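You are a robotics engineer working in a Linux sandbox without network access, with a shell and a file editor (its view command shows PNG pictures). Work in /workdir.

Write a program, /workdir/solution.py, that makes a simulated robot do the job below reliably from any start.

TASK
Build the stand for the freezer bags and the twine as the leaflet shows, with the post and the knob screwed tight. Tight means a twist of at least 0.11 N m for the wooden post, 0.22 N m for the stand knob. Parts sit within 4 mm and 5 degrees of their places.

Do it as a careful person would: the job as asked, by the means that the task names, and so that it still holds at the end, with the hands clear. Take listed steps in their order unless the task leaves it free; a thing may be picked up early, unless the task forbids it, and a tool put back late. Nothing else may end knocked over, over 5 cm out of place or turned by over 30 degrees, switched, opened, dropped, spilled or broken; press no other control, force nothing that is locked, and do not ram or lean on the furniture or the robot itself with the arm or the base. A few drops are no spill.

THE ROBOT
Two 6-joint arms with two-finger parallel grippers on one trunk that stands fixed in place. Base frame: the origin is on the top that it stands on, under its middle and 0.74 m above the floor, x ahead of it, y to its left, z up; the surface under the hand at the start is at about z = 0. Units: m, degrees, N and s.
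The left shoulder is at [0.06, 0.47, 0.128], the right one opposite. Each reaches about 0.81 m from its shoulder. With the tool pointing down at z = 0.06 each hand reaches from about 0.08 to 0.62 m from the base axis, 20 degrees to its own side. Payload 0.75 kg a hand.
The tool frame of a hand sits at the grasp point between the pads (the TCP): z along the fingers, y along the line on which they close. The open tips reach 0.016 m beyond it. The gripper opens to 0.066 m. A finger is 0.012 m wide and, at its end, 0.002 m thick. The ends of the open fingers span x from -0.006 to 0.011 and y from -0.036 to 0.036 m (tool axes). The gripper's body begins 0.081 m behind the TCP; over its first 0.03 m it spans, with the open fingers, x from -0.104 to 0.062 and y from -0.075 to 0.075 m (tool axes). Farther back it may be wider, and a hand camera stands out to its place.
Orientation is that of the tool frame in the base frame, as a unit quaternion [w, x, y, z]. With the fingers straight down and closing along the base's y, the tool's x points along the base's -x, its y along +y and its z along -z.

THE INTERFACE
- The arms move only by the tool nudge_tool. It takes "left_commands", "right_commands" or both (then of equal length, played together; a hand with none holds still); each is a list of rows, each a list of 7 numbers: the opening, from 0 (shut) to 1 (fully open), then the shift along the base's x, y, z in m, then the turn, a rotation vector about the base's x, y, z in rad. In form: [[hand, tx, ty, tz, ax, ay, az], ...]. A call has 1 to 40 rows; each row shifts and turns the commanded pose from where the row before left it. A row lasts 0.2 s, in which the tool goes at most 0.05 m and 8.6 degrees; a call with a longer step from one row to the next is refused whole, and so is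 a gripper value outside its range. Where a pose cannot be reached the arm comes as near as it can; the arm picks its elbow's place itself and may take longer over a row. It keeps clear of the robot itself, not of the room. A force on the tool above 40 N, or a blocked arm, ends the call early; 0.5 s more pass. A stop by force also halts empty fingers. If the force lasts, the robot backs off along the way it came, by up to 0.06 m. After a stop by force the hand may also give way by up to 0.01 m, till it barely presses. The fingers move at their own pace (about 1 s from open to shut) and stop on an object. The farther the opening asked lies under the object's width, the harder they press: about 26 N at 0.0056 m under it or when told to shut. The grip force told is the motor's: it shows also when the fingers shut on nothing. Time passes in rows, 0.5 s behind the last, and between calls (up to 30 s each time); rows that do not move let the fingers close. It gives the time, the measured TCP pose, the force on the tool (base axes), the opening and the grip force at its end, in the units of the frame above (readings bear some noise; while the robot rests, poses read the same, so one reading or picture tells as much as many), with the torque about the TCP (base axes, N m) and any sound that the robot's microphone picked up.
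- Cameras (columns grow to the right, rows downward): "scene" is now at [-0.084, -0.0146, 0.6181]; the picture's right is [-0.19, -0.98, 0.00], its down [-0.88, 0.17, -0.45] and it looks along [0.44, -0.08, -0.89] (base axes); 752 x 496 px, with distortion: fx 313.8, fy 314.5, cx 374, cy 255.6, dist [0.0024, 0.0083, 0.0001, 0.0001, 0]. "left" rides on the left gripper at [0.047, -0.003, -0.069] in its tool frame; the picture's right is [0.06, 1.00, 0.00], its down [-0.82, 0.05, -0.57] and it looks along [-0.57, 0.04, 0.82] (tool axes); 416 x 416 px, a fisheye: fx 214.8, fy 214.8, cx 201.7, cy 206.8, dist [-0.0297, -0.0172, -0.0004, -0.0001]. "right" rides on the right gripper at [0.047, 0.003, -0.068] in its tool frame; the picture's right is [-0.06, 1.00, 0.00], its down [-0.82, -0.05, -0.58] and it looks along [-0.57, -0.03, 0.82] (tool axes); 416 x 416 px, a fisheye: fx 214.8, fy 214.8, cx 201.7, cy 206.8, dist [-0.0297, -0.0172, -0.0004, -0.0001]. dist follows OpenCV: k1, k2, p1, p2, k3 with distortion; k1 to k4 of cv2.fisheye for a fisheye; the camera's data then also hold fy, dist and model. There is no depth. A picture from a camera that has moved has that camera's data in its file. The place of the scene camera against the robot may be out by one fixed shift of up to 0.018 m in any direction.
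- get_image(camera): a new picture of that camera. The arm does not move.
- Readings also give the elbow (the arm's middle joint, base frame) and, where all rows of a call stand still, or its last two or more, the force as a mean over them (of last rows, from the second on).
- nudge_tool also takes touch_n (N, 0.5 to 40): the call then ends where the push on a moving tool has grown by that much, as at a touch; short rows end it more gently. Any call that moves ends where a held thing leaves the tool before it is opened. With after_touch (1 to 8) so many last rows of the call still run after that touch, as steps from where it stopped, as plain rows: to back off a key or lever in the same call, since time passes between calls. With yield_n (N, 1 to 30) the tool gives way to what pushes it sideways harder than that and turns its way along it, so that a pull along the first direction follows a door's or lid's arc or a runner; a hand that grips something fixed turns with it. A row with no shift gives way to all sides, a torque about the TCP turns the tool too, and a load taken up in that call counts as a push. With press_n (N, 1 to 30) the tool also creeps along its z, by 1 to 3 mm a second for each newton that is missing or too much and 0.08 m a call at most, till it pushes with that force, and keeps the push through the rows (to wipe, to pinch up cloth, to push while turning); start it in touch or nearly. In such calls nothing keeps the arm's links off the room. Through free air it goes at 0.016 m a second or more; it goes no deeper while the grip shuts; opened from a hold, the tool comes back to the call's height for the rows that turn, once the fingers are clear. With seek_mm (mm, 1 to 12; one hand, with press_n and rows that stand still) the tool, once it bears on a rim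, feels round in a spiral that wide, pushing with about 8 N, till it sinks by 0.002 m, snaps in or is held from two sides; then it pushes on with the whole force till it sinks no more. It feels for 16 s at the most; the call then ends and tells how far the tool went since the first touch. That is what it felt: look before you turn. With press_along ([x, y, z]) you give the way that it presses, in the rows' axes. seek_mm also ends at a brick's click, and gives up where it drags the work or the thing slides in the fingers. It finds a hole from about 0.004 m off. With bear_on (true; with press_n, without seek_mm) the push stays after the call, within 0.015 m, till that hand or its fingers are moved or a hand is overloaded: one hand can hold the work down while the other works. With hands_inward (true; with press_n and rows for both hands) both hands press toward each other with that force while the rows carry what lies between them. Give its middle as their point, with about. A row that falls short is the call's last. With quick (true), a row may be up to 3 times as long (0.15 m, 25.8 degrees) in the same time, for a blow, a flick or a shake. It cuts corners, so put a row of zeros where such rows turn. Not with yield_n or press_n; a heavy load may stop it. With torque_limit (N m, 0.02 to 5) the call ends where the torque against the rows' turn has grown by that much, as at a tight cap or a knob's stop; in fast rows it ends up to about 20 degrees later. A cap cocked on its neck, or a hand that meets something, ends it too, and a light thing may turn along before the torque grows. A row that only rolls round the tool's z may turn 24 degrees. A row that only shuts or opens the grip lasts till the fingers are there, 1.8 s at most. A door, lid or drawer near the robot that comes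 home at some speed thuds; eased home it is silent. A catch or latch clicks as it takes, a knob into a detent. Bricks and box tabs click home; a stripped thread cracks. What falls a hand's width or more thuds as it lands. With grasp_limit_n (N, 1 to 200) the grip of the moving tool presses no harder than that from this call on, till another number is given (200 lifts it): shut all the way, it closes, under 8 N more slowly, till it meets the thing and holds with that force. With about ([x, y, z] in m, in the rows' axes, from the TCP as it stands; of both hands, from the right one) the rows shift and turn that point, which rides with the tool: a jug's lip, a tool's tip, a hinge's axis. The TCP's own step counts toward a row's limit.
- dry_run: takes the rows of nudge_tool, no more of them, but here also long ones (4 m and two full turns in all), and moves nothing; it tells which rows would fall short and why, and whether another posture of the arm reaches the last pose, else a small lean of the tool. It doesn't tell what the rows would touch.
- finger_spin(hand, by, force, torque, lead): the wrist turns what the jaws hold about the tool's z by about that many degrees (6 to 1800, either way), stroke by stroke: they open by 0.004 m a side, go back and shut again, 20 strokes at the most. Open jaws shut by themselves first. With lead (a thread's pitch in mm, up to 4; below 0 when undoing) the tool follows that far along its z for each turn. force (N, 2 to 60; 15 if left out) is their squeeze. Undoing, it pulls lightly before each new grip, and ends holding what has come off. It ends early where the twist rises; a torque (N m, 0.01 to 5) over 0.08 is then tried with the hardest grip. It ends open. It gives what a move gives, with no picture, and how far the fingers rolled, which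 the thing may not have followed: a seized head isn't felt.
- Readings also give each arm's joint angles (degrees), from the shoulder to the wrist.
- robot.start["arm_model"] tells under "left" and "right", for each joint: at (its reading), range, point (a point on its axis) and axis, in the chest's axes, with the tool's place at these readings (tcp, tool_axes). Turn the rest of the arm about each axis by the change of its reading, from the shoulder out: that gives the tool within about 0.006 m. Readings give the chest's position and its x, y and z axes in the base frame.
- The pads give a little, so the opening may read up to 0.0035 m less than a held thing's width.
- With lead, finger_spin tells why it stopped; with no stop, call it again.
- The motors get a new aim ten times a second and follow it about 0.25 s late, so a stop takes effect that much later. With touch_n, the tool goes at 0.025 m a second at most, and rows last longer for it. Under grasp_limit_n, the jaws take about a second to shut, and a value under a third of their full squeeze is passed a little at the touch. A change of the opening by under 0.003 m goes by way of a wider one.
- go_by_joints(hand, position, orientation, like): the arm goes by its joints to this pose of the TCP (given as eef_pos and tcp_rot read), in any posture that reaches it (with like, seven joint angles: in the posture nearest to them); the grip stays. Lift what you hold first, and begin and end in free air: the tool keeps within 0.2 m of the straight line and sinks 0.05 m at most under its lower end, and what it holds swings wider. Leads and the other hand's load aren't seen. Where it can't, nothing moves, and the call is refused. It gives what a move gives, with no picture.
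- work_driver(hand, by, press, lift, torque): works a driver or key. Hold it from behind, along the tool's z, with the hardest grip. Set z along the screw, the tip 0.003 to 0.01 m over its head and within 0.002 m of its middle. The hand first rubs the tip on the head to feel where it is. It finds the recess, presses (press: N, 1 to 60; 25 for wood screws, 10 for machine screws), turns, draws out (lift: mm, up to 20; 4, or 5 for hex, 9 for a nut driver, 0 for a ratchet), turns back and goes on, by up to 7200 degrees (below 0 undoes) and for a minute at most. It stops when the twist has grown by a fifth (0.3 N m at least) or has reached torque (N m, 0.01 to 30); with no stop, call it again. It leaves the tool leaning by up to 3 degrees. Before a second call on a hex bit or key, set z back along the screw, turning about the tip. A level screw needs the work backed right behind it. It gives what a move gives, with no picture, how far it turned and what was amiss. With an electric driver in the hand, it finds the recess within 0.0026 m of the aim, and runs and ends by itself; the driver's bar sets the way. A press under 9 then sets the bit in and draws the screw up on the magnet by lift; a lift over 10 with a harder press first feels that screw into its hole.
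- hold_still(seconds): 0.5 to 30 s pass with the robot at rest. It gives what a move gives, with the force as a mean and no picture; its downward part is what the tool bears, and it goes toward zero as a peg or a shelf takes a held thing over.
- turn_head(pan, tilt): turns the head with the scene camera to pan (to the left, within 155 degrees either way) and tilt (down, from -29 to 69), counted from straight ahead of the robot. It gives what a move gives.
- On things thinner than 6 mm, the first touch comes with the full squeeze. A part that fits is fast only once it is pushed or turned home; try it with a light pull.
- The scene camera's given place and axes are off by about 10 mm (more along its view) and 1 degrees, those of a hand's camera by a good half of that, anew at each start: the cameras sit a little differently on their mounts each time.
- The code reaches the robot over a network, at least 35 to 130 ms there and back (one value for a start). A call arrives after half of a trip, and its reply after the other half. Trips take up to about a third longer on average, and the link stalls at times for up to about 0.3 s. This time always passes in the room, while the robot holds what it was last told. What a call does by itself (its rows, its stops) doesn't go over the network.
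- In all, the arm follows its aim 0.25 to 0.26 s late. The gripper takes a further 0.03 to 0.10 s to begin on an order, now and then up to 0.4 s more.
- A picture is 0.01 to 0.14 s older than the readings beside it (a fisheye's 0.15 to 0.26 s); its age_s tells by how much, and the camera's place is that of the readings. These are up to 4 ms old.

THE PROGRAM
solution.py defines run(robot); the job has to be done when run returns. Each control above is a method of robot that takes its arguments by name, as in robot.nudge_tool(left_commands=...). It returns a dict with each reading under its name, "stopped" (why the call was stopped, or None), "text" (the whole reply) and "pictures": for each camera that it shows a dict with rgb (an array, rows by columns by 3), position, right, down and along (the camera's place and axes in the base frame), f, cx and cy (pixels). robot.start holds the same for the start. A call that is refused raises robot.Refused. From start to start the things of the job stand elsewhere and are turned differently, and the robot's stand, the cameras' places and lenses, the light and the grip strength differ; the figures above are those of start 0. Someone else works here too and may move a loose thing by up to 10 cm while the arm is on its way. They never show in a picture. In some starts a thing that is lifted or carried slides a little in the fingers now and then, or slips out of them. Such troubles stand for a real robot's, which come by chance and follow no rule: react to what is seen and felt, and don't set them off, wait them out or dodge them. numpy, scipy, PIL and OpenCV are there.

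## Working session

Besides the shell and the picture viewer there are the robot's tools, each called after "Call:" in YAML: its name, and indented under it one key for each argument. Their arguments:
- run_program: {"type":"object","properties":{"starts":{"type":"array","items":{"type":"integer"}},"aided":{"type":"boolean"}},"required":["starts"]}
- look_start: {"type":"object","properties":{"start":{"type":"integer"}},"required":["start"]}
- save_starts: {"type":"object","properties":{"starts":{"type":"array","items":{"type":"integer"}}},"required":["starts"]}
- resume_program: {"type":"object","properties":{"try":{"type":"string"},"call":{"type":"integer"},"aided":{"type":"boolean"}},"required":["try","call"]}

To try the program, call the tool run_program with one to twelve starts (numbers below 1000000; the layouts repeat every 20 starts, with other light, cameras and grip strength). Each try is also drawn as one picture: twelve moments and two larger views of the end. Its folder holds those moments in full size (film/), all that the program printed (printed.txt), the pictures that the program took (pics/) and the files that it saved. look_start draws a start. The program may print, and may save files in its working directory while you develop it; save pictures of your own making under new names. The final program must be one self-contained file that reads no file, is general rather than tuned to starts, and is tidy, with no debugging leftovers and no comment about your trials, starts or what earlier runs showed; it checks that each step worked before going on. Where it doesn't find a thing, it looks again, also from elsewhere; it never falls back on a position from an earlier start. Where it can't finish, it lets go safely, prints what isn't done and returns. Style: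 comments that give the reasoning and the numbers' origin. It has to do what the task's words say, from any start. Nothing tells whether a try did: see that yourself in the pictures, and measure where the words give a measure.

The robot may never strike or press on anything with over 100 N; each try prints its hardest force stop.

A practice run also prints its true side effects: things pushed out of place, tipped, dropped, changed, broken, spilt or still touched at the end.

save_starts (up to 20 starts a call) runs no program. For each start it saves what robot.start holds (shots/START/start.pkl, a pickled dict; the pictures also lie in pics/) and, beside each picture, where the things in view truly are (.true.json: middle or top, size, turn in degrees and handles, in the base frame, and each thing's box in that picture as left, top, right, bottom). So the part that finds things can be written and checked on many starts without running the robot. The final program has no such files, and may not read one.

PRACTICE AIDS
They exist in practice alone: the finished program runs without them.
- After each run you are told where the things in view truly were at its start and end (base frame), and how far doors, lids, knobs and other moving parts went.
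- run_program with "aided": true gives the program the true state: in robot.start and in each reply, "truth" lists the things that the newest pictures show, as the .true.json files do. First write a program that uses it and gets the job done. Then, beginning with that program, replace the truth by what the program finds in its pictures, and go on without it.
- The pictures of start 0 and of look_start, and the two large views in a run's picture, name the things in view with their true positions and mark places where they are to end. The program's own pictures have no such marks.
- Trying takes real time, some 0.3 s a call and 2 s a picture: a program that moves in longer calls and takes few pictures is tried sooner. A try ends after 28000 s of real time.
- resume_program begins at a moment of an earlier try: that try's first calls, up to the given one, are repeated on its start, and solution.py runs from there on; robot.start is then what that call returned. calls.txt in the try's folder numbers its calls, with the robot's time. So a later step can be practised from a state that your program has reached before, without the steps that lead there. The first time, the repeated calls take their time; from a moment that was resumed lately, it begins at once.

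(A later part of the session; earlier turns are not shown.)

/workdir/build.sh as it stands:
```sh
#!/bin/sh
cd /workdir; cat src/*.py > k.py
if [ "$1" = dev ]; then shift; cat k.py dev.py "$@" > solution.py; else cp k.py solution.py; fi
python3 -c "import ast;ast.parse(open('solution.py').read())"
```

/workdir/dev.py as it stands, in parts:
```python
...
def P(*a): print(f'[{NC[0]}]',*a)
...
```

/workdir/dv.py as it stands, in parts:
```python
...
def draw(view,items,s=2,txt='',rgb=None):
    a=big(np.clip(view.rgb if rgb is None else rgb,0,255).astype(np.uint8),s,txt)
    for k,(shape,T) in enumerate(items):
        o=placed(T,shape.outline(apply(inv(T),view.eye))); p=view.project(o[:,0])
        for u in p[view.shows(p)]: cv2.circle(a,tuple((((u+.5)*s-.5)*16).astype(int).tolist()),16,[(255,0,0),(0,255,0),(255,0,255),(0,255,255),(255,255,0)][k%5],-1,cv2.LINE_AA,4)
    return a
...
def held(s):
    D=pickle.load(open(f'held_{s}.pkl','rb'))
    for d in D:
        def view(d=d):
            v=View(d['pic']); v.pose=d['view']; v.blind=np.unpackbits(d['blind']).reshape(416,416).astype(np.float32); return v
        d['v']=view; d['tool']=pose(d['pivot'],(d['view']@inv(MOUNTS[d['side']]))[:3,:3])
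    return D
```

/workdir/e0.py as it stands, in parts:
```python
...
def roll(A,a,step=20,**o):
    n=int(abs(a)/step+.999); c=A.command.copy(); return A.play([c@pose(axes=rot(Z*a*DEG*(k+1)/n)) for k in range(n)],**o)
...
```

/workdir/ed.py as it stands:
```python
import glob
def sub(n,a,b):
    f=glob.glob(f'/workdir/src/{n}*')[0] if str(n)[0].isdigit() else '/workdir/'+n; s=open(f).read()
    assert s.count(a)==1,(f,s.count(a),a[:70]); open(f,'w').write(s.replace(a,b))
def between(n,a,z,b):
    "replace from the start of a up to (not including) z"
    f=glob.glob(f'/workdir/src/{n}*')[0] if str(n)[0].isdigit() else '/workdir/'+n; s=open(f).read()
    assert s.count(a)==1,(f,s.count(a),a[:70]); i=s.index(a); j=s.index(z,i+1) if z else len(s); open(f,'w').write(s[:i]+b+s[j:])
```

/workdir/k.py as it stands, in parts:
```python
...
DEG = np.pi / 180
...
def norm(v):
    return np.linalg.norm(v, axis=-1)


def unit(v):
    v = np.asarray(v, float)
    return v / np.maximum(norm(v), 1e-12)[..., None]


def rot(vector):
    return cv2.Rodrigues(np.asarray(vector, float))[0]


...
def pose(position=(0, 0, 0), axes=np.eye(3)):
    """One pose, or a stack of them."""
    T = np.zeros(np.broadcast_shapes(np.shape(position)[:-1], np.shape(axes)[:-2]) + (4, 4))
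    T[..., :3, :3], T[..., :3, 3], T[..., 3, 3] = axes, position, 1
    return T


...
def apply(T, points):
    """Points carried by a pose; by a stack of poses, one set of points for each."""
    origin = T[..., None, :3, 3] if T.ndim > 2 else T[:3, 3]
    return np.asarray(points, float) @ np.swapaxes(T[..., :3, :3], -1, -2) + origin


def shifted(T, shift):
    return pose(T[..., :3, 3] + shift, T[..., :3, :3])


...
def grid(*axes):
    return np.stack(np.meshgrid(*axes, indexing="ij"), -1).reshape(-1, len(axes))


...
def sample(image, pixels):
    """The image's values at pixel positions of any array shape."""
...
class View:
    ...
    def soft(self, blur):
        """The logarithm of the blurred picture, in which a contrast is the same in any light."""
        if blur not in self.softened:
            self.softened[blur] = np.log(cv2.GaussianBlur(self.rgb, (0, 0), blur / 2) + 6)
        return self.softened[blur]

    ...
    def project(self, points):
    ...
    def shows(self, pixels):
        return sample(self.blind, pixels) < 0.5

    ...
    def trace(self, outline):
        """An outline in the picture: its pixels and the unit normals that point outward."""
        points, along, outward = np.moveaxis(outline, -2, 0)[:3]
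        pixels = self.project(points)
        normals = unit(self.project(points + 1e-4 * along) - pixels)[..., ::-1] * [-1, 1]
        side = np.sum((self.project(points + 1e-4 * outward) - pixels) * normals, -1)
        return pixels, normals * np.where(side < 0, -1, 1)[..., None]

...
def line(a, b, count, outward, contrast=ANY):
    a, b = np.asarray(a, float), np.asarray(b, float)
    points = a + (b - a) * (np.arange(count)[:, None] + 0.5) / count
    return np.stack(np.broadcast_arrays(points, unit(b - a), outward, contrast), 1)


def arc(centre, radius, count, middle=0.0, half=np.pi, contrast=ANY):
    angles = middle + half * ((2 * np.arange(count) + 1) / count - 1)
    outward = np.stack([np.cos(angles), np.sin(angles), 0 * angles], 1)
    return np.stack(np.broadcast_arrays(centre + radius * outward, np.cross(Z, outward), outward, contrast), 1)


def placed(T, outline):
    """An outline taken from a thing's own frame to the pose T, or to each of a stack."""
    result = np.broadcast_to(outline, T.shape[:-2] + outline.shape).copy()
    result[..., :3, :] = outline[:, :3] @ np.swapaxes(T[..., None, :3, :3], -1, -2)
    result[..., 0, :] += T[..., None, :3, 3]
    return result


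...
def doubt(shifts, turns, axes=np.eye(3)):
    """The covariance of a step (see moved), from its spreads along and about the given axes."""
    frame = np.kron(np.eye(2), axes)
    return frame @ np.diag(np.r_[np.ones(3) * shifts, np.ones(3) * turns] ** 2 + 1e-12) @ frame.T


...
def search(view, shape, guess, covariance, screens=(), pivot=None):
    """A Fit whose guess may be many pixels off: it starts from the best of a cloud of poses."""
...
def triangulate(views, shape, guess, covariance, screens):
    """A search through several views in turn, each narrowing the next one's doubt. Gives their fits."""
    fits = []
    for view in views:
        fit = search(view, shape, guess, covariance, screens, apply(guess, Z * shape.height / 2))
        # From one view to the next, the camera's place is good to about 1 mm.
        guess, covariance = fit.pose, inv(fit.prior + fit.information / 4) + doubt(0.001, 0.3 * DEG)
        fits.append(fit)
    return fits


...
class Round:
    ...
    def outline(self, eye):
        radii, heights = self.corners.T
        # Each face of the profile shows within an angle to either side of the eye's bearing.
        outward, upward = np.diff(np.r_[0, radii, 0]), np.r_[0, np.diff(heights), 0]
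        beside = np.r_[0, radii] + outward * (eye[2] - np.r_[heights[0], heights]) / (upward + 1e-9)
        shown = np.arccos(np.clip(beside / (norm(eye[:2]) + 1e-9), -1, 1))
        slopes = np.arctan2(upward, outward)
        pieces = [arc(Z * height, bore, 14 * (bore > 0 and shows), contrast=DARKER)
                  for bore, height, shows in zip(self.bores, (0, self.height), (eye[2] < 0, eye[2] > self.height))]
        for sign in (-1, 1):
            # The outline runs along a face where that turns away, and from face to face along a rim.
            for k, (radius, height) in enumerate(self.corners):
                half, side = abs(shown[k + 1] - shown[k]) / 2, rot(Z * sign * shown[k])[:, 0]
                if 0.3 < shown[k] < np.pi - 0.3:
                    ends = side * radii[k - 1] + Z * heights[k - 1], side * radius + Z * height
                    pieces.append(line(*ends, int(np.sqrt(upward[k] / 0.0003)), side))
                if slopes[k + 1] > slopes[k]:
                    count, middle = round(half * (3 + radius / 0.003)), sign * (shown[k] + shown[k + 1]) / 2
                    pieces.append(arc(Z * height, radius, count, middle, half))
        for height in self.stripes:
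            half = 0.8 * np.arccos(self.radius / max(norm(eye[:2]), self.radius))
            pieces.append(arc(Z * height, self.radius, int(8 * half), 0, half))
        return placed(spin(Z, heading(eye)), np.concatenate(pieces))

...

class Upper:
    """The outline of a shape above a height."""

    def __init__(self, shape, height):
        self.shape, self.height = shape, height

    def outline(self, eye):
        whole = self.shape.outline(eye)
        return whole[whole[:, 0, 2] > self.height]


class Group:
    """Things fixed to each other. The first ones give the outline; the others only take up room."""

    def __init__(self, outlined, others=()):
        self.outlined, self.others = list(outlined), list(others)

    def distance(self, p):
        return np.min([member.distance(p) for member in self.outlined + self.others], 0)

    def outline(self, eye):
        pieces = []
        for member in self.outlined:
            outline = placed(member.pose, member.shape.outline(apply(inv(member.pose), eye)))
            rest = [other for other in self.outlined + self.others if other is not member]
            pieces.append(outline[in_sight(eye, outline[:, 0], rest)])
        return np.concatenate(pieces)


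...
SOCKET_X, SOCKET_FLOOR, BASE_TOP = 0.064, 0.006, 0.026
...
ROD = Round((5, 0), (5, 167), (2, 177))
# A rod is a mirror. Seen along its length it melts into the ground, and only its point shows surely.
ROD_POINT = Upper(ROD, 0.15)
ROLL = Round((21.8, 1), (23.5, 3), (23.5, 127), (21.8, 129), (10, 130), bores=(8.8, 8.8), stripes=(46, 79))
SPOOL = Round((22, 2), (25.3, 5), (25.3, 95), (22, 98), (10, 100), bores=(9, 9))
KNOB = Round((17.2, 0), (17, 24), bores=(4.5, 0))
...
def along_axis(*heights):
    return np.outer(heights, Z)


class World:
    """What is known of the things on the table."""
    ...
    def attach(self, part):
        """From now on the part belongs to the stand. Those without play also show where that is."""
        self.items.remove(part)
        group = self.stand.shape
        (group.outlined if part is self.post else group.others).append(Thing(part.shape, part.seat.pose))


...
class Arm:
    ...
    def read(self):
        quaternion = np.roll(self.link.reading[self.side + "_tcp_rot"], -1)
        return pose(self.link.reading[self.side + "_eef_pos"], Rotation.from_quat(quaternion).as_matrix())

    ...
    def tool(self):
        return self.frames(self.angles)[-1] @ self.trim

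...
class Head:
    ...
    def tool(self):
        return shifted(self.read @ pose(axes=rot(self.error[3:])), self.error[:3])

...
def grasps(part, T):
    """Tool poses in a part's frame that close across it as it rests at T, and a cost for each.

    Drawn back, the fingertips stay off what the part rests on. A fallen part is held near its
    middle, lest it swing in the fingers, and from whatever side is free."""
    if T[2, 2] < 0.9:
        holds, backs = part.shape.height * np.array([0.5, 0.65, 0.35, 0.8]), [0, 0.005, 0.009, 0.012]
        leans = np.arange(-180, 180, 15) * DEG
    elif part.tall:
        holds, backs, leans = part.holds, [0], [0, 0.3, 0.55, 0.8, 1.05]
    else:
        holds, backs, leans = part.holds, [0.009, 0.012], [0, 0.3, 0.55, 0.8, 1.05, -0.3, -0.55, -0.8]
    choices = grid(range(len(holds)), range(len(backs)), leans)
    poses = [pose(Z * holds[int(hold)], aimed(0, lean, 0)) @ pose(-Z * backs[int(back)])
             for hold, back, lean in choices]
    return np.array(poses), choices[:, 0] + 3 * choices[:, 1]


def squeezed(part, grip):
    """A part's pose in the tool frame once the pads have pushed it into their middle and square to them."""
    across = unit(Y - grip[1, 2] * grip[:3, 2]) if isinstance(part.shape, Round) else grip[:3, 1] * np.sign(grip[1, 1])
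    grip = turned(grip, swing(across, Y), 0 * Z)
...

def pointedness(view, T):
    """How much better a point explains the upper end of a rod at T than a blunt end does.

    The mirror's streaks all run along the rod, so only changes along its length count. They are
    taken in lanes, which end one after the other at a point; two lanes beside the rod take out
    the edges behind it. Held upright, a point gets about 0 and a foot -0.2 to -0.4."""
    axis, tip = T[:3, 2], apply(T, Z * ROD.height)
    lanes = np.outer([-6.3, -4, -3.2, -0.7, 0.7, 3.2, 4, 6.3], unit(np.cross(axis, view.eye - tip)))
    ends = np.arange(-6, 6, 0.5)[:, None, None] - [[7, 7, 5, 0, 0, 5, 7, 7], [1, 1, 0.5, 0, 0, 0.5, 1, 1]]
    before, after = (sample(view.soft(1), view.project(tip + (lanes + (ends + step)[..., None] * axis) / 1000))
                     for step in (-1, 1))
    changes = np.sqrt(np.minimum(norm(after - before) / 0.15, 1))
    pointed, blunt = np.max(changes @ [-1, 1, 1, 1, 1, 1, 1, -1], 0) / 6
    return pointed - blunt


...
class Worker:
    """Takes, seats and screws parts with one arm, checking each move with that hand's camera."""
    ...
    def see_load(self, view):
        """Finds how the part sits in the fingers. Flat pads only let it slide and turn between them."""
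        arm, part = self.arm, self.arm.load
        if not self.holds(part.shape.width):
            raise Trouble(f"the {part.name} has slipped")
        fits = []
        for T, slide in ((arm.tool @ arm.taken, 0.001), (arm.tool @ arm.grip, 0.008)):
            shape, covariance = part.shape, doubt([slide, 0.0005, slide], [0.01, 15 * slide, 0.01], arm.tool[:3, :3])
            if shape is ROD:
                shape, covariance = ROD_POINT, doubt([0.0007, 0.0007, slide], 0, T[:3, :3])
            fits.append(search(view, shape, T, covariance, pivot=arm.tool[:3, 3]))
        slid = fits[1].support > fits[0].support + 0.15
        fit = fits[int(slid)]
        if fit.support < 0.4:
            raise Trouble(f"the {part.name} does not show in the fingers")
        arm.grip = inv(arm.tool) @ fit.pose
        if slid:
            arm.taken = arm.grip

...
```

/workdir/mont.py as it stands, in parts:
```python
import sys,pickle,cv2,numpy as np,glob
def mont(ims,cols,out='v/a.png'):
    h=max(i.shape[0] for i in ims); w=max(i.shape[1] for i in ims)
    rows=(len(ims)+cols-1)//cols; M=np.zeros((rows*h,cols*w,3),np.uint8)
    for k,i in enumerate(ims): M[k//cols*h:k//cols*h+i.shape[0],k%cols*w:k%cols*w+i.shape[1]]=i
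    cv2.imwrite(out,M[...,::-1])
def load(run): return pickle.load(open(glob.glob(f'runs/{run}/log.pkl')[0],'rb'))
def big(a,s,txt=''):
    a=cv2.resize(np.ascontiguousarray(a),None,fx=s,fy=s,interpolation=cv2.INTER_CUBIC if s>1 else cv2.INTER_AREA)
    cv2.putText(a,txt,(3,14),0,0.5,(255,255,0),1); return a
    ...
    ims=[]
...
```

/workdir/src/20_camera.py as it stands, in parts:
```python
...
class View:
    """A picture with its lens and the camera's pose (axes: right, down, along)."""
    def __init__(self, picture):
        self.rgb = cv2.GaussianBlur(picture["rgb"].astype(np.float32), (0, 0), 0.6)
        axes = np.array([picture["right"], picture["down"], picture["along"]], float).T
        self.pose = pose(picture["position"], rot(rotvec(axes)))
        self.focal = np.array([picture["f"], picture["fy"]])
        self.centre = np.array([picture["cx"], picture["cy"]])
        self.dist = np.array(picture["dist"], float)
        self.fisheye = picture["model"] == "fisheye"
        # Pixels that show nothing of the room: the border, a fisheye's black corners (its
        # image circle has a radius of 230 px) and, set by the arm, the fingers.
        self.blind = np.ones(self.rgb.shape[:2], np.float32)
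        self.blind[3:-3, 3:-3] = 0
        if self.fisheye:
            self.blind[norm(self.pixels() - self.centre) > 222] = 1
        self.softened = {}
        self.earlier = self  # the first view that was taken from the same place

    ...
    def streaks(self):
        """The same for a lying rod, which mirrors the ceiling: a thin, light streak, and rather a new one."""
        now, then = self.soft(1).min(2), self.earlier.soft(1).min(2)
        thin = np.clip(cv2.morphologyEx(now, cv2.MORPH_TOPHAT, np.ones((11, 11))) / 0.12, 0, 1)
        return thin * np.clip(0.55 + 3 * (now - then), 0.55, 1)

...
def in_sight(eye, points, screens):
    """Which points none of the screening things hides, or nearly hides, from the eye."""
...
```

```bash
cd /workdir && python3 - <<'E'
from ed import *
sub(30,'''            for k, (radius, height) in enumerate(self.corners):
                half, side = abs(shown[k + 1] - shown[k]) / 2, rot(Z * sign * shown[k])[:, 0]
                if 0.3 < shown[k] < np.pi - 0.3:
                    ends = side * radii[k - 1] + Z * heights[k - 1], side * radius + Z * height
                    pieces.append(line(*ends, int(np.sqrt(upward[k] / 0.0003)), side))
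                if slopes[k + 1] > slopes[k]:
                    count, middle = round(half * (3 + radius / 0.003)), sign * (shown[k] + shown[k + 1]) / 2
                    pieces.append(arc(Z * height, radius, count, middle, half))
''','''            for k, (radius, height) in enumerate(self.corners):
                if 0.3 < shown[k] < np.pi - 0.3:
                    side = rot(Z * sign * shown[k])[:, 0]
                    ends = side * radii[k - 1] + Z * heights[k - 1], side * radius + Z * height
                    pieces.append(line(*ends, int(np.sqrt(upward[k] / 0.0003)), side))
                # A hollow corner, as at the root of a stud, shows where both its faces do.
                near, far = sorted(shown[k:k + 2]) if slopes[k + 1] > slopes[k] else (0, shown[k:k + 2].min())
                half, middle = (far - near) / 2, sign * (far + near) / 2
                pieces.append(arc(Z * height, radius, round(half * (3 + radius / 0.003)), middle, half))
''')
sub(30,'stripes=(46, 79)','stripes=(44, 86)')
between(30,'class Upper:','class Group:','')
between(30,'# A rod is a mirror. Seen along','ROLL = Round','')
sub(70,'''

def pointedness(view, T):''','''
# How far along its axis a tall part may have slid in the fingers without leaving them.
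SLIDES = np.arange(-45, 15) / 1000


def top_merit(view, shape, T):
    """For each of the SLIDES from the pose T, how well a part's upper outline lies on changes of light and hue."""
    merits, image = [], view.soft(3)
    for slid in T @ pose(along_axis(*SLIDES)):
        outline = shape.outline(apply(inv(slid), view.eye))
        pixels, normals = view.trace(placed(slid, outline[outline[:, 0, 2] > 0.6 * shape.height]))
        change, seen = sample(image, pixels - 3 * normals) - sample(image, pixels + 3 * normals), view.shows(pixels)
        edges = np.sqrt(np.minimum(norm(change) / 0.5, 1)) + np.minimum(change.std(1) / 0.12, 1)
        merits.append(edges @ seen / (seen.sum() + 5))
    return np.array(merits)


def point_merit(view, T):
    """The same for a rod's point.

    A rod is a mirror, whose streaks all run along it. So the point is where the streaks end and
    the picture changes lengthwise, in one lane after the other as the cone narrows."""
    axis, tip = T[:3, 2], apply(T, Z * ROD.height)
    lanes = np.arange(-9, 10) * 0.6
    pixels = view.project(tip + SLIDES[:, None, None] * axis
                          + np.outer(lanes / 1000, unit(np.cross(axis, view.eye - tip))))
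    (along, across), seen = np.gradient(sample(view.soft(1), pixels), 1, 0.6, axis=(0, 1)), view.shows(pixels)

    def runs(slant):
        """1 where the picture's lines have this slant to the axis, 0 if they are 30 degrees off or faint."""
        with_it, against = norm(across) ** 2, 3 * norm(along - slant * across) ** 2
        return (with_it - against) / (with_it + against + 0.05**2)

    streaks = np.cumsum(np.mean((runs(0) - 0.2) * seen, 1))
    flank = np.sign(lanes) * (np.abs(lanes) > 2)
    edges = (np.sqrt(np.minimum(norm(along) / 0.3, 1)) + np.abs(flank) * runs(0.3 * flank[:, None]) / 2) * seen
    depths = np.maximum(np.abs(lanes[2:-2]) - 2, 0) / 0.3
    # The rod may also be up to two lanes aside.
    cone = np.mean([np.roll(edges, round(depth), 0)[:, k:k + 5] for k, depth in enumerate(depths)], 0).max(1)
    return cone + 0.05 * streaks


def pointedness(view, T):''')
between(70,'''        fits = []
        for T, slide in ((arm.tool @ arm.taken''','''        slid = fits[1]''','''        if part.tall:
            T = arm.tool @ arm.taken
            merits = point_merit(view, T) if part.shape is ROD else top_merit(view, part.shape, T)
            # In doubt it has stayed put.
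            arm.taken = arm.taken @ pose(Z * SLIDES[np.argmax(merits + 0.15 * np.exp(-(SLIDES / 0.0035) ** 2))])
        if part.shape is ROD:
            # The rest of it melts into the ground that it mirrors.
            arm.grip = arm.taken
            return
        fits = [search(view, part.shape, arm.tool @ grip, pivot=arm.tool[:3, 3],
                       covariance=doubt([slide, 0.0005, slide], [0.01, 15 * slide, 0.01], arm.tool[:3, :3]))
                for grip, slide in ((arm.taken, 0.001), (arm.grip, 0.008))]
''')
E
./build.sh dev
cat > t70.py <<'E'
# end-to-end see_load with pretended slides
from dv import *
import k,types
name=sys.argv[1]; shape=getattr(k,name.split('_')[0]); D=[d for d in held(name) if (norm(d['err'])<6 and d['tilt']<4) or (d['run']=='046_start219' and d['n']<310)]
D=[d for i,d in enumerate(D) if i%int(sys.argv[2])==0 or (d['run']=='046_start219' and d['n']<310)]
NS=types.SimpleNamespace; part=NS(shape=shape,tall=shape.height>shape.width,name=name); top=Z*shape.height
R=[]; slides=(0,8,18,34) if part.tall else (0,4,7,10)
for d in D:
    v=d['v'](); r=[]; true=d['pose']
    if d['run']=='046_start219' and d['n']<310 and shape is ROD: true=shifted(d['guess'],-Z*.028)
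    for slide in slides:
        dz=(apply(true,top)-apply(d['guess'],top))[2]; g=inv(d['tool'])@(shifted(d['guess'],Z*(dz+slide/1000)) if slide else d['guess'])
        w=NS(arm=NS(load=part,tool=d['tool'],taken=g,grip=g),holds=lambda w:True)
        try: Worker.see_load(w,v); T=d['tool']@w.arm.grip; r.append((apply(T,top)-apply(true,top))[2]*1e3 if shape is ROD else norm((T-true)[:3,3])*1e3)
        except Trouble: r.append(np.nan)
    R.append(r)
    if not np.all(np.abs(r)<7) or d['run']=='046_start219' and shape is ROD: print(d['run'],d['n'],np.round(r,1))
R=np.abs(R); print(name,len(R),slides,'>2.5',np.sum(R>2.5,0),'>4',np.sum(R>4,0),'>7',np.sum(R>7,0),'trouble',np.isnan(R).sum(0))
E
export OMP_NUM_THREADS=1 OPENBLAS_NUM_THREADS=1; (python3 t70.py ROD_POINT 1; python3 t70.py POST 2;  python3 t70.py YOKE 3) > a.txt & (python3 t70.py ROLL 3; python3 t70.py SPOOL 3; python3 t70.py KNOB 3); wait; cat a.txt
```

```text
ROLL 81 (0, 8, 18, 34) >2.5 [2 2 2 2] >4 [0 0 0 0] >7 [0 0 0 0] trouble [0 0 0 0]
029_start11 542 [0.  8.4 0.6 0.2]
SPOOL 67 (0, 8, 18, 34) >2.5 [4 5 3 4] >4 [0 1 0 0] >7 [0 1 0 0] trouble [0 0 0 0]
028_start10 719 [0.3 2.6 6.7 9.5]
028_start10 742 [0.9 2.9 4.6 8.9]
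028_start9 785 [0.2 2.5 4.2 7. ]
029_start11 698 [0.2 1.9 3.6 7.6]
029_start12 693 [ 0.7  3.1  4.9 10.9]
029_start13 710 [ 0.2  2.   3.4 12.2]
031_start26 787 [0.  1.5 7.3 9.3]
031_start44 756 [0.  2.1 3.4 nan]
031_start44 779 [0.  2.2 3.5 nan]
031_start45 698 [ 0.   1.7  3.9 12.7]
038_start40 1143 [0.  0.6 1.9 9.7]
040_start49 751 [ 0.   2.6  1.3 11.5]
040_start50 797 [0.  3.  5.1 9.2]
040_start61 746 [0.  2.  3.4 nan]
043_start91 682 [0.  1.7 3.  8.1]
043_start92 661 [ 0.   2.8  7.5 10.5]
043_start98 747 [ 0.   4.   2.8 10. ]
045_start202 760 [0.  2.7 4.7 nan]
045_start204 753 [0.  1.6 3.  nan]
045_start206 693 [0.  2.2 1.2 nan]
045_start206 717 [0.  4.1 5.9 7.2]
046_start210 717 [0.  2.3 5.5 9.1]
046_start213 697 [ 0.   2.2 13.4  nan]
046_start215 701 [ 0.   1.6  2.8 30.5]
KNOB 58 (0, 4, 7, 10) >2.5 [ 0 17 42 29] >4 [ 0  1 20 25] >7 [ 0  0  3 17] trouble [0 0 0 7]
029_start12 360 [-1.6  9.   0.   0. ]
040_start60 312 [-0.1  7.   1.   0. ]
040_start60 331 [-0. 10.  0.  0.]
045_start207 335 [ 0.7  7.   1.  -2. ]
045_start207 387 [-0.3 12.  18.  -3. ]
046_start212 348 [ 0.7  7.  -1.  -1. ]
046_start218 428 [0.6 7.  0.  0. ]
046_start218 438 [0.6 8.  0.  1. ]
046_start219 305 [-2. -2. -2. -2.]
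046_start219 308 [26. -2. -2. -2.]
046_start219 440 [-1.7  0.  -1.  -1. ]
046_start219 443 [0.4 0.  0.  0. ]
046_start219 451 [-0.6  0.   0.  -1. ]
046_start219 468 [0. 0. 0. 0.]
ROD_POINT 520 (0, 8, 18, 34) >2.5 [30 75 65 65] >4 [ 1 18  7  1] >7 [1 8 1 0] trouble [0 0 0 0]
029_start13 91 [ 3.9  0.3  0.3 10.5]
029_start16 81 [ 0.8  1.6  1.6 10.8]
040_start42 80 [ 1.9  9.3 16.2  6. ]
043_start93 79 [ 1.9  1.5 14.2  1.8]
POST 113 (0, 8, 18, 34) >2.5 [ 7  8 10 11] >4 [2 4 6 6] >7 [0 1 2 2] trouble [0 0 0 0]
YOKE 62 (0, 4, 7, 10) >2.5 [0 0 1 0] >4 [0 0 0 0] >7 [0 0 0 0] trouble [0 0 0 0]
```

```bash
cd /workdir && cat > t71.py <<'E'
from dv import *
D=[d for d in held('KNOB') if norm(d['err'])<6 and d['tilt']<4][::3]
for sx,st,sz,off in [(.008,.12,0,0),(.003,.12,.008,0),(.002,.12,.008,0),(.001,.015,.008,0),(.002,.03,.008,0)][int(sys.argv[1])::2]:
    R=[];S=[]
    for d in D:
        v=d['v'](); r=[];s=[]
        for slide in (0,4,8,12):
            T=shifted(d['pose'],Z*slide/1000) if slide else d['guess']; A=d['tool'][:3,:3]
            F=[search(v,KNOB,T,c,pivot=d['pivot']) for c in (doubt([.001,.0005,.001],[.01,.015,.01],A),doubt([sx,.0005,sx],[.01,st,.01],A)+doubt([0,0,sz],0))]
            f=F[int(F[1].support>F[0].support+.15)]; e=(f.pose-d['pose'])[:3,3]*1e3; e1=(F[1].pose-d['pose'])[:3,3]*1e3; r.append([norm(e[:2]),abs(e[2]),f.support<.4,norm(e1[:2])]); s.append([f.support for f in F])
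        R.append(r); S.append(s)
    R=np.array(R); print(sx,st,sz,'xy>1.5',np.sum(R[...,0]>1.5,0),'z>4',np.sum(R[...,1]>4,0),'low',R[...,2].sum(0),'wide alone xy>1.5',np.sum(R[...,3]>1.5,0),np.median(S,0).round(2).T.tolist())
if sys.argv[1]=='1': mont([draw(d['v'](),[(KNOB,d['pose']),(KNOB,shifted(d['pose'],Z*.008))],2)[200:560,230:590] for d in D[::6]],5)
E
export OMP_NUM_THREADS=1 OPENBLAS_NUM_THREADS=1; python3 t71.py 0 > a.txt & python3 t71.py 1; wait; cat a.txt
```

```text
0.003 0.12 0.008 xy>1.5 [ 0  9 15  7] z>4 [ 0  1 10  9] low [0. 0. 2. 2.] wide alone xy>1.5 [2 9 6 9] [[0.93, 0.9, 0.52, 0.34], [0.94, 0.9, 0.9, 0.9]]
0.001 0.015 0.008 xy>1.5 [ 0  9 10  0] z>4 [0 0 2 3] low [0. 0. 0. 0.] wide alone xy>1.5 [0 0 0 0] [[0.93, 0.9, 0.52, 0.34], [0.93, 0.92, 0.93, 0.93]]
0.008 0.12 0 xy>1.5 [ 0  9 34 23] z>4 [ 0  0 22 26] low [0. 0. 5. 7.] wide alone xy>1.5 [ 1 28 34 31] [[0.93, 0.9, 0.52, 0.34], [0.94, 0.71, 0.66, 0.75]]
0.002 0.12 0.008 xy>1.5 [ 0  9 13  3] z>4 [0 1 5 3] low [0. 0. 0. 1.] wide alone xy>1.5 [3 5 3 3] [[0.93, 0.9, 0.52, 0.34], [0.94, 0.92, 0.92, 0.93]]
0.002 0.03 0.008 xy>1.5 [ 0  9 13  3] z>4 [0 0 5 5] low [0. 0. 1. 1.] wide alone xy>1.5 [1 5 4 3] [[0.93, 0.9, 0.52, 0.34], [0.93, 0.91, 0.92, 0.91]]
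```

View /workdir/v/a.png

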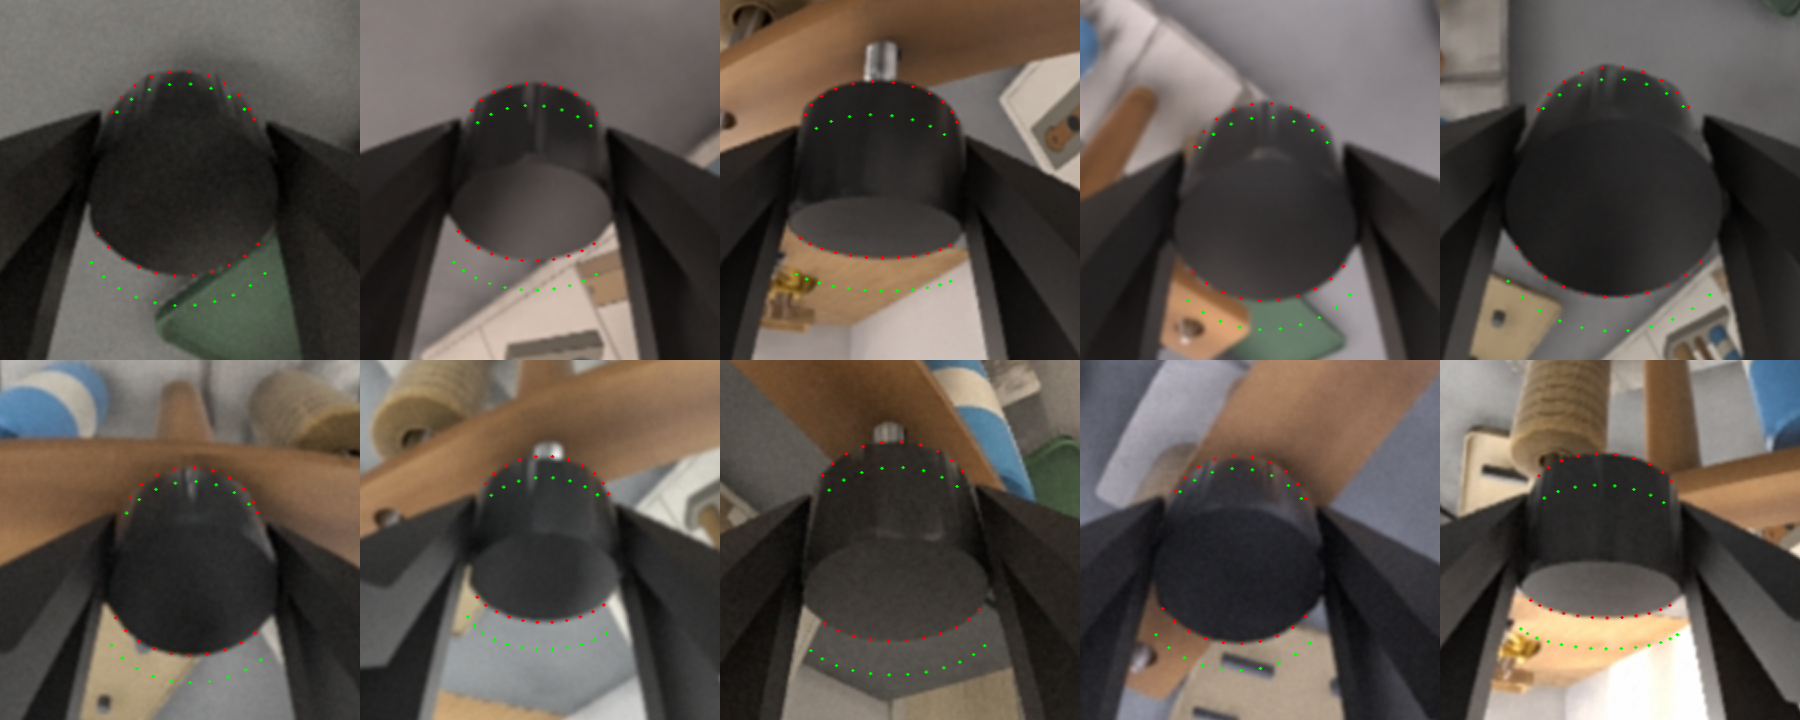

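```bash
cd /workdir && python3 - <<'E'
from ed import *
sub(70,"outline[outline[:, 0, 2] > 0.6 * shape.height]","outline[outline[:, 0, 2] > shape.height - 0.05]")
sub(70,"a tall part may have slid","a part may have slid")
between(70,'''        if part.tall:
            T = arm.tool @ arm.taken''','''        if part.shape is ROD:
            # The rest''','''        T = arm.tool @ arm.taken
        merits = point_merit(view, T) if part.shape is ROD else top_merit(view, part.shape, T)
        # In doubt it has stayed put.
        arm.taken = arm.taken @ pose(Z * SLIDES[np.argmax(merits + 0.15 * np.exp(-(SLIDES / 0.0035) ** 2))])
''')
E
./build.sh dev; sed -i 's/(0,4,7,10)/(0,4,8,12)/' t70.py
export OMP_NUM_THREADS=1 OPENBLAS_NUM_THREADS=1; (python3 t70.py POST 2;  python3 t70.py YOKE 3) > a.txt & (python3 t70.py ROLL 3; python3 t70.py SPOOL 3; python3 t70.py KNOB 2); wait; cat a.txt
```

```text
ROLL 81 (0, 8, 18, 34) >2.5 [2 2 2 2] >4 [0 0 0 0] >7 [0 0 0 0] trouble [0 0 0 0]
029_start11 542 [0.  8.3 0.6 0.2]
SPOOL 67 (0, 8, 18, 34) >2.5 [4 5 3 4] >4 [0 1 0 0] >7 [0 1 0 0] trouble [0 0 0 0]
029_start15 765 [ 0.2  0.3  0.3 23.9]
043_start92 661 [0.6 1.5 8.1 0.9]
KNOB 87 (0, 4, 8, 12) >2.5 [0 2 6 3] >4 [0 0 4 1] >7 [0 0 1 1] trouble [0 0 0 0]
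040_start42 80 [1.3 9.3 6.  6. ]
POST 113 (0, 8, 18, 34) >2.5 [6 9 9 9] >4 [1 4 5 4] >7 [0 1 0 0] trouble [0 0 0 0]
YOKE 62 (0, 4, 8, 12) >2.5 [0 0 0 0] >4 [0 0 0 0] >7 [0 0 0 0] trouble [0 0 0 0]
```

```bash
cd /workdir && cat > t72.py <<'E'
from dv import *
import k,types
NS=types.SimpleNamespace
for name in sys.argv[1:]:
  shape=getattr(k,name.split('_')[0]); part=NS(shape=shape,name=name); mid=Z*shape.height/2; R=[]
  for d in [d for d in held(name) if d['tilt']<4][::1 if name=='ROD_POINT' else 2]:
    g=inv(d['tool'])@d['guess']; w=NS(arm=NS(load=part,tool=d['tool'],taken=g,grip=g),holds=lambda w:True)
    try: Worker.see_load(w,d['v']())
    except Trouble: print('trouble',d['run'],d['n'],d['err']); continue
    e=d['err']+(apply(d['tool']@w.arm.grip,mid)-apply(d['pose'],mid))*1e3; R.append([norm(d['err'][:2]),d['err'][2],norm(e[:2]),e[2]])
    if abs(e[2])>6 or abs(d['err'][2])>6: print(d['run'],d['n'],d['err'],e.round(1))
  print(name,'old xy,z new xy,z\n',np.percentile(R,[2,10,50,90,98],axis=0).T.round(1))
E
export OMP_NUM_THREADS=1 OPENBLAS_NUM_THREADS=1; python3 t72.py POST ROD_POINT KNOB > a.txt & python3 t72.py ROLL SPOOL YOKE; wait; cat a.txt
```

```text
Still running in the background as job /tmp/bash_jobs.1000/00961e123e55 (pid 12165).
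```

```bash
cd /workdir; cat a.txt /tmp/bash_jobs.1000/00961e123e55/stdout; ps aux | grep t72 | head; free -m
```

```text
agent    12296  0.0  0.0   4320  2656 ?        S    09:44   0:00 grep t72
               total        used        free      shared  buff/cache   available
Mem:            3984        2066        1937          13         209        1917
Swap:              0           0           0
```

```bash
cd /workdir; kill -- -12165; python3 - <<'E'
from ed import *
sub(20,"self.earlier = self  #","self.earlier = None  #")
sub(20,"self.earlier.soft(1)","(self.earlier or self).soft(1)")
E
./build.sh dev; export OMP_NUM_THREADS=1 OPENBLAS_NUM_THREADS=1; timeout 500 python3 t72.py POST ROD_POINT KNOB > a.txt & timeout 500 python3 t72.py ROLL SPOOL YOKE; wait; cat a.txt
```

```text
042_start26 229 [-1.   2.2  8.8] [-2.1  1.   0.7]
042_start26 351 [2.2 2.4 7.3] [-0.9 -0.7 -1.2]
042_start26 572 [1.9 2.2 6.5] [-0.8 -0.6 -1.4]
046_start219 555 [-2.7 -1.6  7.6] [-1.9 -1.3  0.7]
ROLL old xy,z new xy,z
 [[ 0.4  1.   3.5  6.5  8.8]
 [-2.5 -1.8 -0.1  1.6  6.6]
 [ 0.4  1.   3.5  6.6  8.8]
 [-2.5 -1.8 -0.2  1.5  2.3]]
SPOOL old xy,z new xy,z
 [[ 1.2  1.8  3.9  6.6  8.3]
 [-1.4 -0.6  0.8  1.9  2.9]
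 [ 1.   1.9  4.   6.7  8.2]
 [-1.4 -0.7  0.8  1.8  2.7]]
YOKE old xy,z new xy,z
 [[ 1.   1.5  4.2  6.5  7.9]
 [-2.6 -1.3 -0.1  1.2  1.9]
 [ 1.   1.5  4.2  6.5  7.9]
 [-2.6 -1.3 -0.1  1.1  2. ]]
POST old xy,z new xy,z
 [[ 0.6  1.6  3.8  7.7  9.5]
 [-3.9 -3.2 -1.6 -0.4  0.4]
 [ 0.9  1.8  3.6  7.7  9.7]
 [-3.8 -2.3 -1.1 -0.   0.8]]
044_start40 382 [-6.7  7.1 -9.2] [-6.8  7.9 -9.3]
044_start40 392 [-7.7  6.4 -9.1] [-7.9  7.1 -9.3]
044_start40 404 [ -8.8   7.1 -13.4] [ -8.7   8.7 -12.8]
044_start59 400 [-7.2  5.1 -4. ] [-8.9  3.2 -9.9]
044_start68 375 [ 4.3  2.2 -5.5] [ 4.6  2.2 -7.9]
044_start68 387 [ 3.9  1.1 -5.5] [ 4.   1.  -6.4]
044_start68 415 [ 4.3  1.6 -5.1] [ 4.4  1.9 -6.4]
044_start68 424 [ 3.8  1.3 -6. ] [ 4.   1.6 -6.2]
044_start68 501 [  3.4   0.9 -10. ] [  3.5   0.9 -10.8]
044_start68 504 [ 3.   0.6 -9.9] [  3.    0.6 -10.9]
044_start68 518 [ 2.7  1.1 -9.9] [  2.7   1.1 -11.6]
044_start68 669 [ 2.7 -0.9  6.4] [ 2.6 -0.9  6.6]
044_start68 689 [ 3.1 -0.5  6.2] [ 3.1 -0.8  6.1]
046_start219 305 [-1.8 -0.8 25. ] [ 0.3  0.6 -3.3]
046_start219 308 [ 0.8  0.4 25.5] [ 1.5  1.6 25.8]
ROD_POINT old xy,z new xy,z
 [[ 0.7  1.6  3.5  6.8 10.1]
 [-5.1 -3.  -1.1  0.6  2.4]
 [ 0.7  1.6  3.5  6.7 10.5]
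 [-5.7 -3.5 -1.4  0.1  2.9]]
KNOB old xy,z new xy,z
 [[ 0.5  1.4  3.8  6.1  7.3]
 [-3.  -2.4 -1.   0.1  1.3]
 [ 0.6  1.3  3.9  6.1  7.3]
 [-3.4 -2.4 -1.2  0.3  1.6]]
```

```bash
cd /workdir
cat > t73.py <<'E'
import glob,re,collections
for d in sorted(glob.glob('runs/0[34][0-9]_start*')):
    try: L=open(d+'/out.txt').read().splitlines()
    except: continue
    step=''; o=[]
    for i,l in enumerate(L):
        if '==' in l: step=l.split('==')[1].split(' t ')[0].split()[-1]
        m=re.match(r'\[(\d+)\]  sight (\w+) False (\S+):(\d+) .*err\((\S+) (\S+)',l)
        if m and m[2]!='head':
            s,c=float(m[3]),int(m[4]); e=(float(m[5])**2+float(m[6])**2)**.5
            if c>0 or e>12: o.append(f"{m[1]}{step[:4]}{'L' if ' load ' in L[i-1] else ''} {c}/{c/max(s,.01):.0f}{'!' if e>12 else ''}")
    if o: print(d[5:],' '.join(o)[:230])
E
python3 t73.py
```

```text
031_start26 743yokeL 15/62
031_start45 649yokeL 22/56
031_start58 726yokeL 16/59
031_start59 18prep 0/0!
038_start40 948yokeL 19/66
038_start67 1096yokeL 16/48 1222knob 20/30
038_start68 171post 16/41
040_start43 682yokeL 25/64
040_start49 582spooL 21/64
040_start50 747yokeL 16/67
040_start61 697yokeL 16/59
040_start77 638yokeL 14/44
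040_start79 649yokeL 18/62
043_start2 682yokeL 20/62
043_start93 652yokeL 15/65 660yoke 17/71
043_start96 704yokeL 18/60
045_start200 755yokeL 16/59
045_start203 627yokeL 20/65
045_start204 686yokeL 25/68
045_start205 648yokeL 18/50
045_start206 651yokeL 18/69
046_start210 656yokeL 16/64
046_start211 624yokeL 3/60
046_start213 653yokeL 17/68 662yoke 18/69
046_start214 647yokeL 6/67 658yokeL 22/63
046_start216 27prep 51/106!
046_start217 306rodL 43/83! 313rodL 54/100! 322rodL 15/79! 330rodL 49/96! 340rodL 18/78! 351rodL 28/100! 357rodL 45/79! 364rodL 50/94! 374rodL 11/79! 381rodL 17/81! 387rodL 54/93! 397rodL 12/80! 419rodL 45/79! 424rodL 50/98! 429rodL 35/73! 439
```

```bash
cd /workdir; grep -c "glide False" runs/04[0356]_*/out.txt | awk -F: '{s+=$2} END{print s, NR}'; grep "glide False" runs/04[0356]_*/out.txt | grep -v -E "217|219" | sed -E 's/runs\///; s/\/out.txt:/ /; s/glide False.* ([^ ]+ [^ ]+ F)/\1/' | awk '{printf "%s; ", $0} END{print ""}' | cut -c1-3000; grep -h -B1 "inspect rod (" runs/0[34]*/out.txt | grep "spot rod" | sed -E 's/.*spot rod ([0-9.]+):([0-9]+).*tilt([0-9]+).*/\1:\2t\3/' | sort | head -40 | tr '\n' ' '
```

```text
93 38
040_start42 [112]   2/0/1.1 2/0/1.2 F -3.4; 040_start42 [635]   3/3/0.5 3/2/0.5 F 1.0; 040_start42 [701]   3/3/0.5 2/-0/0.8 F -4.4; 040_start43 [680]   3/2/0.9 2/1/0.8 F 1.7; 040_start43 [744]   2/-0/0.8 2/0/1.1 F -3.2; 040_start47 [333]   3/0/2.3 3/0/2.7 F 0.3; 040_start48 [99]   3/4/1.1 2/0/1.1 F 2.6; 040_start48 [709]   2/-0/0.5 2/-0/0.6 F 2.6; 040_start49 [156]   2/0/3.4 2/0/3.3 F -0.8; 040_start49 [668]   5/6/0.2 3/0/0.2 F 4.9; 040_start49 [749]   2/0/0.3 2/0/0.6 F 2.2; 040_start50 [101]   5/6/0.3 3/2/1.2 F -2.3; 040_start50 [810]   3/0/0.5 3/-0/0.6 F -3.9; 040_start60 [727]   3/1/0.6 3/2/1.3 F -4.2; 040_start61 [147]   2/-0/2.1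 2/0/2.1 F 0.1; 040_start61 [695]   4/5/0.8 3/4/0.6 F -0.7; 040_start61 [770]   2/0/0.7 2/0/0.7 F -1.6; 040_start79 [108]   2/-0/2.6 2/-0/2.3 F -4.8; 040_start79 [720]   2/0/1.4 2/0/1.4 F -2.7; 043_start42 [102]   2/-0/1.7 2/-0/1.7 F -4.3; 043_start42 [728]   2/0/0.4 2/0/0.6 F -7.2; 043_start91 [105]   4/4/0.6 3/2/0.8 F -0.8; 043_start91 [411]   3/3/0.0 2/2/0.3 F -2.3; 043_start91 [699]   3/2/0.5 3/1/0.8 F 1.3; 043_start92 [99]   3/3/0.4 3/2/1.2 F -3.0; 043_start92 [619]   4/5/1.2 3/4/0.6 F -2.2; 043_start92 [683]   3/3/0.3 3/1/0.8 F 1.6; 043_start93 [100]   3/3/1.0 2/0/1.0 F -3.1; 043_start94 [98]   3/2/0.4 2/0/0.9 F -1.3; 043_start94 [862]   3/5/0.7 2/0/0.7 F -0.7; 043_start96 [101]   2/0/1.9 2/0/2.7 F -1.8; 043_start96 [353]   2/0/3.4 2/0/3.7 F -1.8; 043_start96 [771]   3/0/0.6 3/-0/0.4 F -2.0; 043_start96 [795]   3/-0/0.4 3/-0/0.5 F -0.1; 043_start98 [140]   3/1/0.3 2/1/0.4 F -2.9; 043_start98 [745]   3/4/0.1 3/1/0.4 F 2.1; 045_start200 [419]   4/0/1.9 4/0/3.1 F -1.4; 045_start200 [820]   3/3/1.2 2/0/1.6 F -2.3; 045_start201 [146]   3/6/0.2 3/2/0.7 F -0.1; 045_start201 [754]   2/0/0.6 2/0/0.9 F -2.1; 045_start202 [758]   3/3/0.6 3/1/1.0 F 0.4; 045_start203 [100]   2/0/1.0 2/-0/1.0 F -4.3; 045_start203 [686]   3/1/0.8 3/0/1.2 F -2.5; 045_start204 [147]   2/0/1.7 2/0/2.0 F -3.6; 045_start204 [684]   2/0/0.4 2/0/0.4 F -0.8; 045_start204 [769]   3/3/0.5 3/0/1.0 F -2.1; 045_start205 [709]   3/2/0.3 3/0/0.7 F -1.8; 045_start206 [100]   5/6/0.8 3/1/1.3 F -0.4; 045_start206 [715]   3/3/1.0 3/2/1.0 F 0.1; 045_start207 [722]   2/-0/0.6 2/0/0.7 F 0.2; 045_start208 [103]   3/2/0.6 3/0/0.5 F -0.1; 045_start208 [721]   3/4/0.2 3/0/0.2 F -5.0; 045_start209 [143]   3/2/1.2 2/0/1.5 F -1.9; 045_start209 [774]   2/0/0.4 2/-0/0.4 F -2.3; 046_start210 [101]   4/4/0.4 3/2/1.5 F 1.0; 046_start210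 [715]   3/4/0.1 2/0/0.2 F 0.2; 046_start211 [99]   3/2/1.1 4/5/0.3 F -7.2; 046_start211 [699]   3/4/0.3 3/0/0.4 F -0.7; 046_start212 [101]   2/0/1.7 2/0/1.7 F -2.0; 046_start212 [730]   2/0/0.3 2/0/0.3 F 0.2; 046_start213 [106]   2/-0/2.6 2/0/2.8 F -2.7; 046_start213 [719]   2/-0/0.9 2/-0/1.0 F -0.7; 046_start214 [98]   3/3/1.0 3/1/0.6 F 1.5; 046_start214 [725]   2/-0/0.4 2/0/0.6 F 0.4; 046_start215 [654]   4/6/0.3 3/2/0.8 F 0.5; 046_start215 [723]   2/-0/0.8 2/0/1.3 F -1.4; 046_start216 [116]   2/1/0.3 2/0/1.6 F -3.4; 046_start216 [677]   3/4/
0.57:33t90 0.69:38t0 0.69:40t0 0.72:42t0 0.76:43t0 0.76:45t0 0.77:43t0 0.77:43t0 0.77:44t0 0.78:45t0 0.78:46t0 0.79:39t180 0.80:45t0 0.80:45t0 0.80:46t0 0.81:45t0 0.81:47t0 0.81:47t0 0.82:48t0 0.82:49t0 0.83:47t0 0.83:48t0 0.84:49t0 0.84:49t0 0.84:49t0 0.84:49t0 0.85:31t177 0.85:44t0 0.85:48t0 0.85:48t0 0.85:48t0 0.85:48t0 0.85:48t0 0.86:34t0 0.86:45t0 0.86:48t0 0.86:48t0 0.86:48t0 0.86:50t0 0.86:50t0 
```

```bash
cd /workdir; cat > t74.py <<'E'
# rod presence: support + bore cue, on first-rod inspect views (own socket = present, other socket = empty)
from dv import *
import glob,re
R=[]
for d in sorted(glob.glob('runs/0[34][0-9]_start*')):
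    try: txt=open(d+'/out.txt').read()
    except: continue
    ex=re.findall(r'\[(\d+)\]  spot rod \S+ .*tilt(\d+).*\n.* inspect rod \(',txt)
    if not ex or 'start217' in d: continue
    L={l['tag']:l for l in load(d[5:])}
    for j,(n,tilt) in enumerate(ex):
        l=L[f'c{n}']; v=View(l['pic']); f=l['fits'][-1]; v.pose=f['view']; v.blind=f['blind'].astype(np.float32); s=l['fits'][-2]
        B=v.pose@inv(s['view'])@s['pose']; w=World(); w.stand.pose=B; w.attach(w.post)
        for x in (-1,1):
            T=B@pose([x*SOCKET_X,0,SOCKET_FLOOR]); own=norm((T-f['guess'])[:3,3])<.02
            if not own and j: continue
            fit=search(v,ROD,T,doubt([.0007,.0007,.002],[.3*DEG,.3*DEG,0]),[w.stand],apply(T,Z*.0885))
            disc=grid(*[np.arange(-0.014, 0.0141, 0.0008)] * 2, [BASE_TOP - SOCKET_FLOOR]); r=norm(disc[:,:2]); P=apply(T,disc); px=v.project(P); blue=sample(v.rgb,px)[:,2]
            vis=np.all(v.shows(px[r<.008])&in_sight(v.eye,P[r<.008],[w.stand]))
            R.append((own and int(tilt)%170<20,fit.support,vis,np.median(blue[r<.004])/np.percentile(blue[r>.008],70),fit.count))
R=np.array(R,float)
for p in (1,0):
    r=R[R[:,0]==p]; print(p,len(r),'support',np.percentile(r[:,1],[0,2,10,50,90,98,100]).round(2),'socket shows',r[:,2].mean().round(2),'blue',np.percentile(r[r[:,2]>0,3],[0,2,10,50,90,98,100]).round(2))
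E
python3 t74.py
```

```text
1 104 support [0.69 0.73 0.79 0.89 0.95 0.98 0.99] socket shows 0.9 blue [0.3  0.32 0.37 0.49 0.61 0.67 0.77]
0 54 support [0.   0.   0.   0.3  0.46 0.53 0.57] socket shows 0.56 blue [0.01 0.01 0.02 0.02 0.07 0.09 0.09]
```

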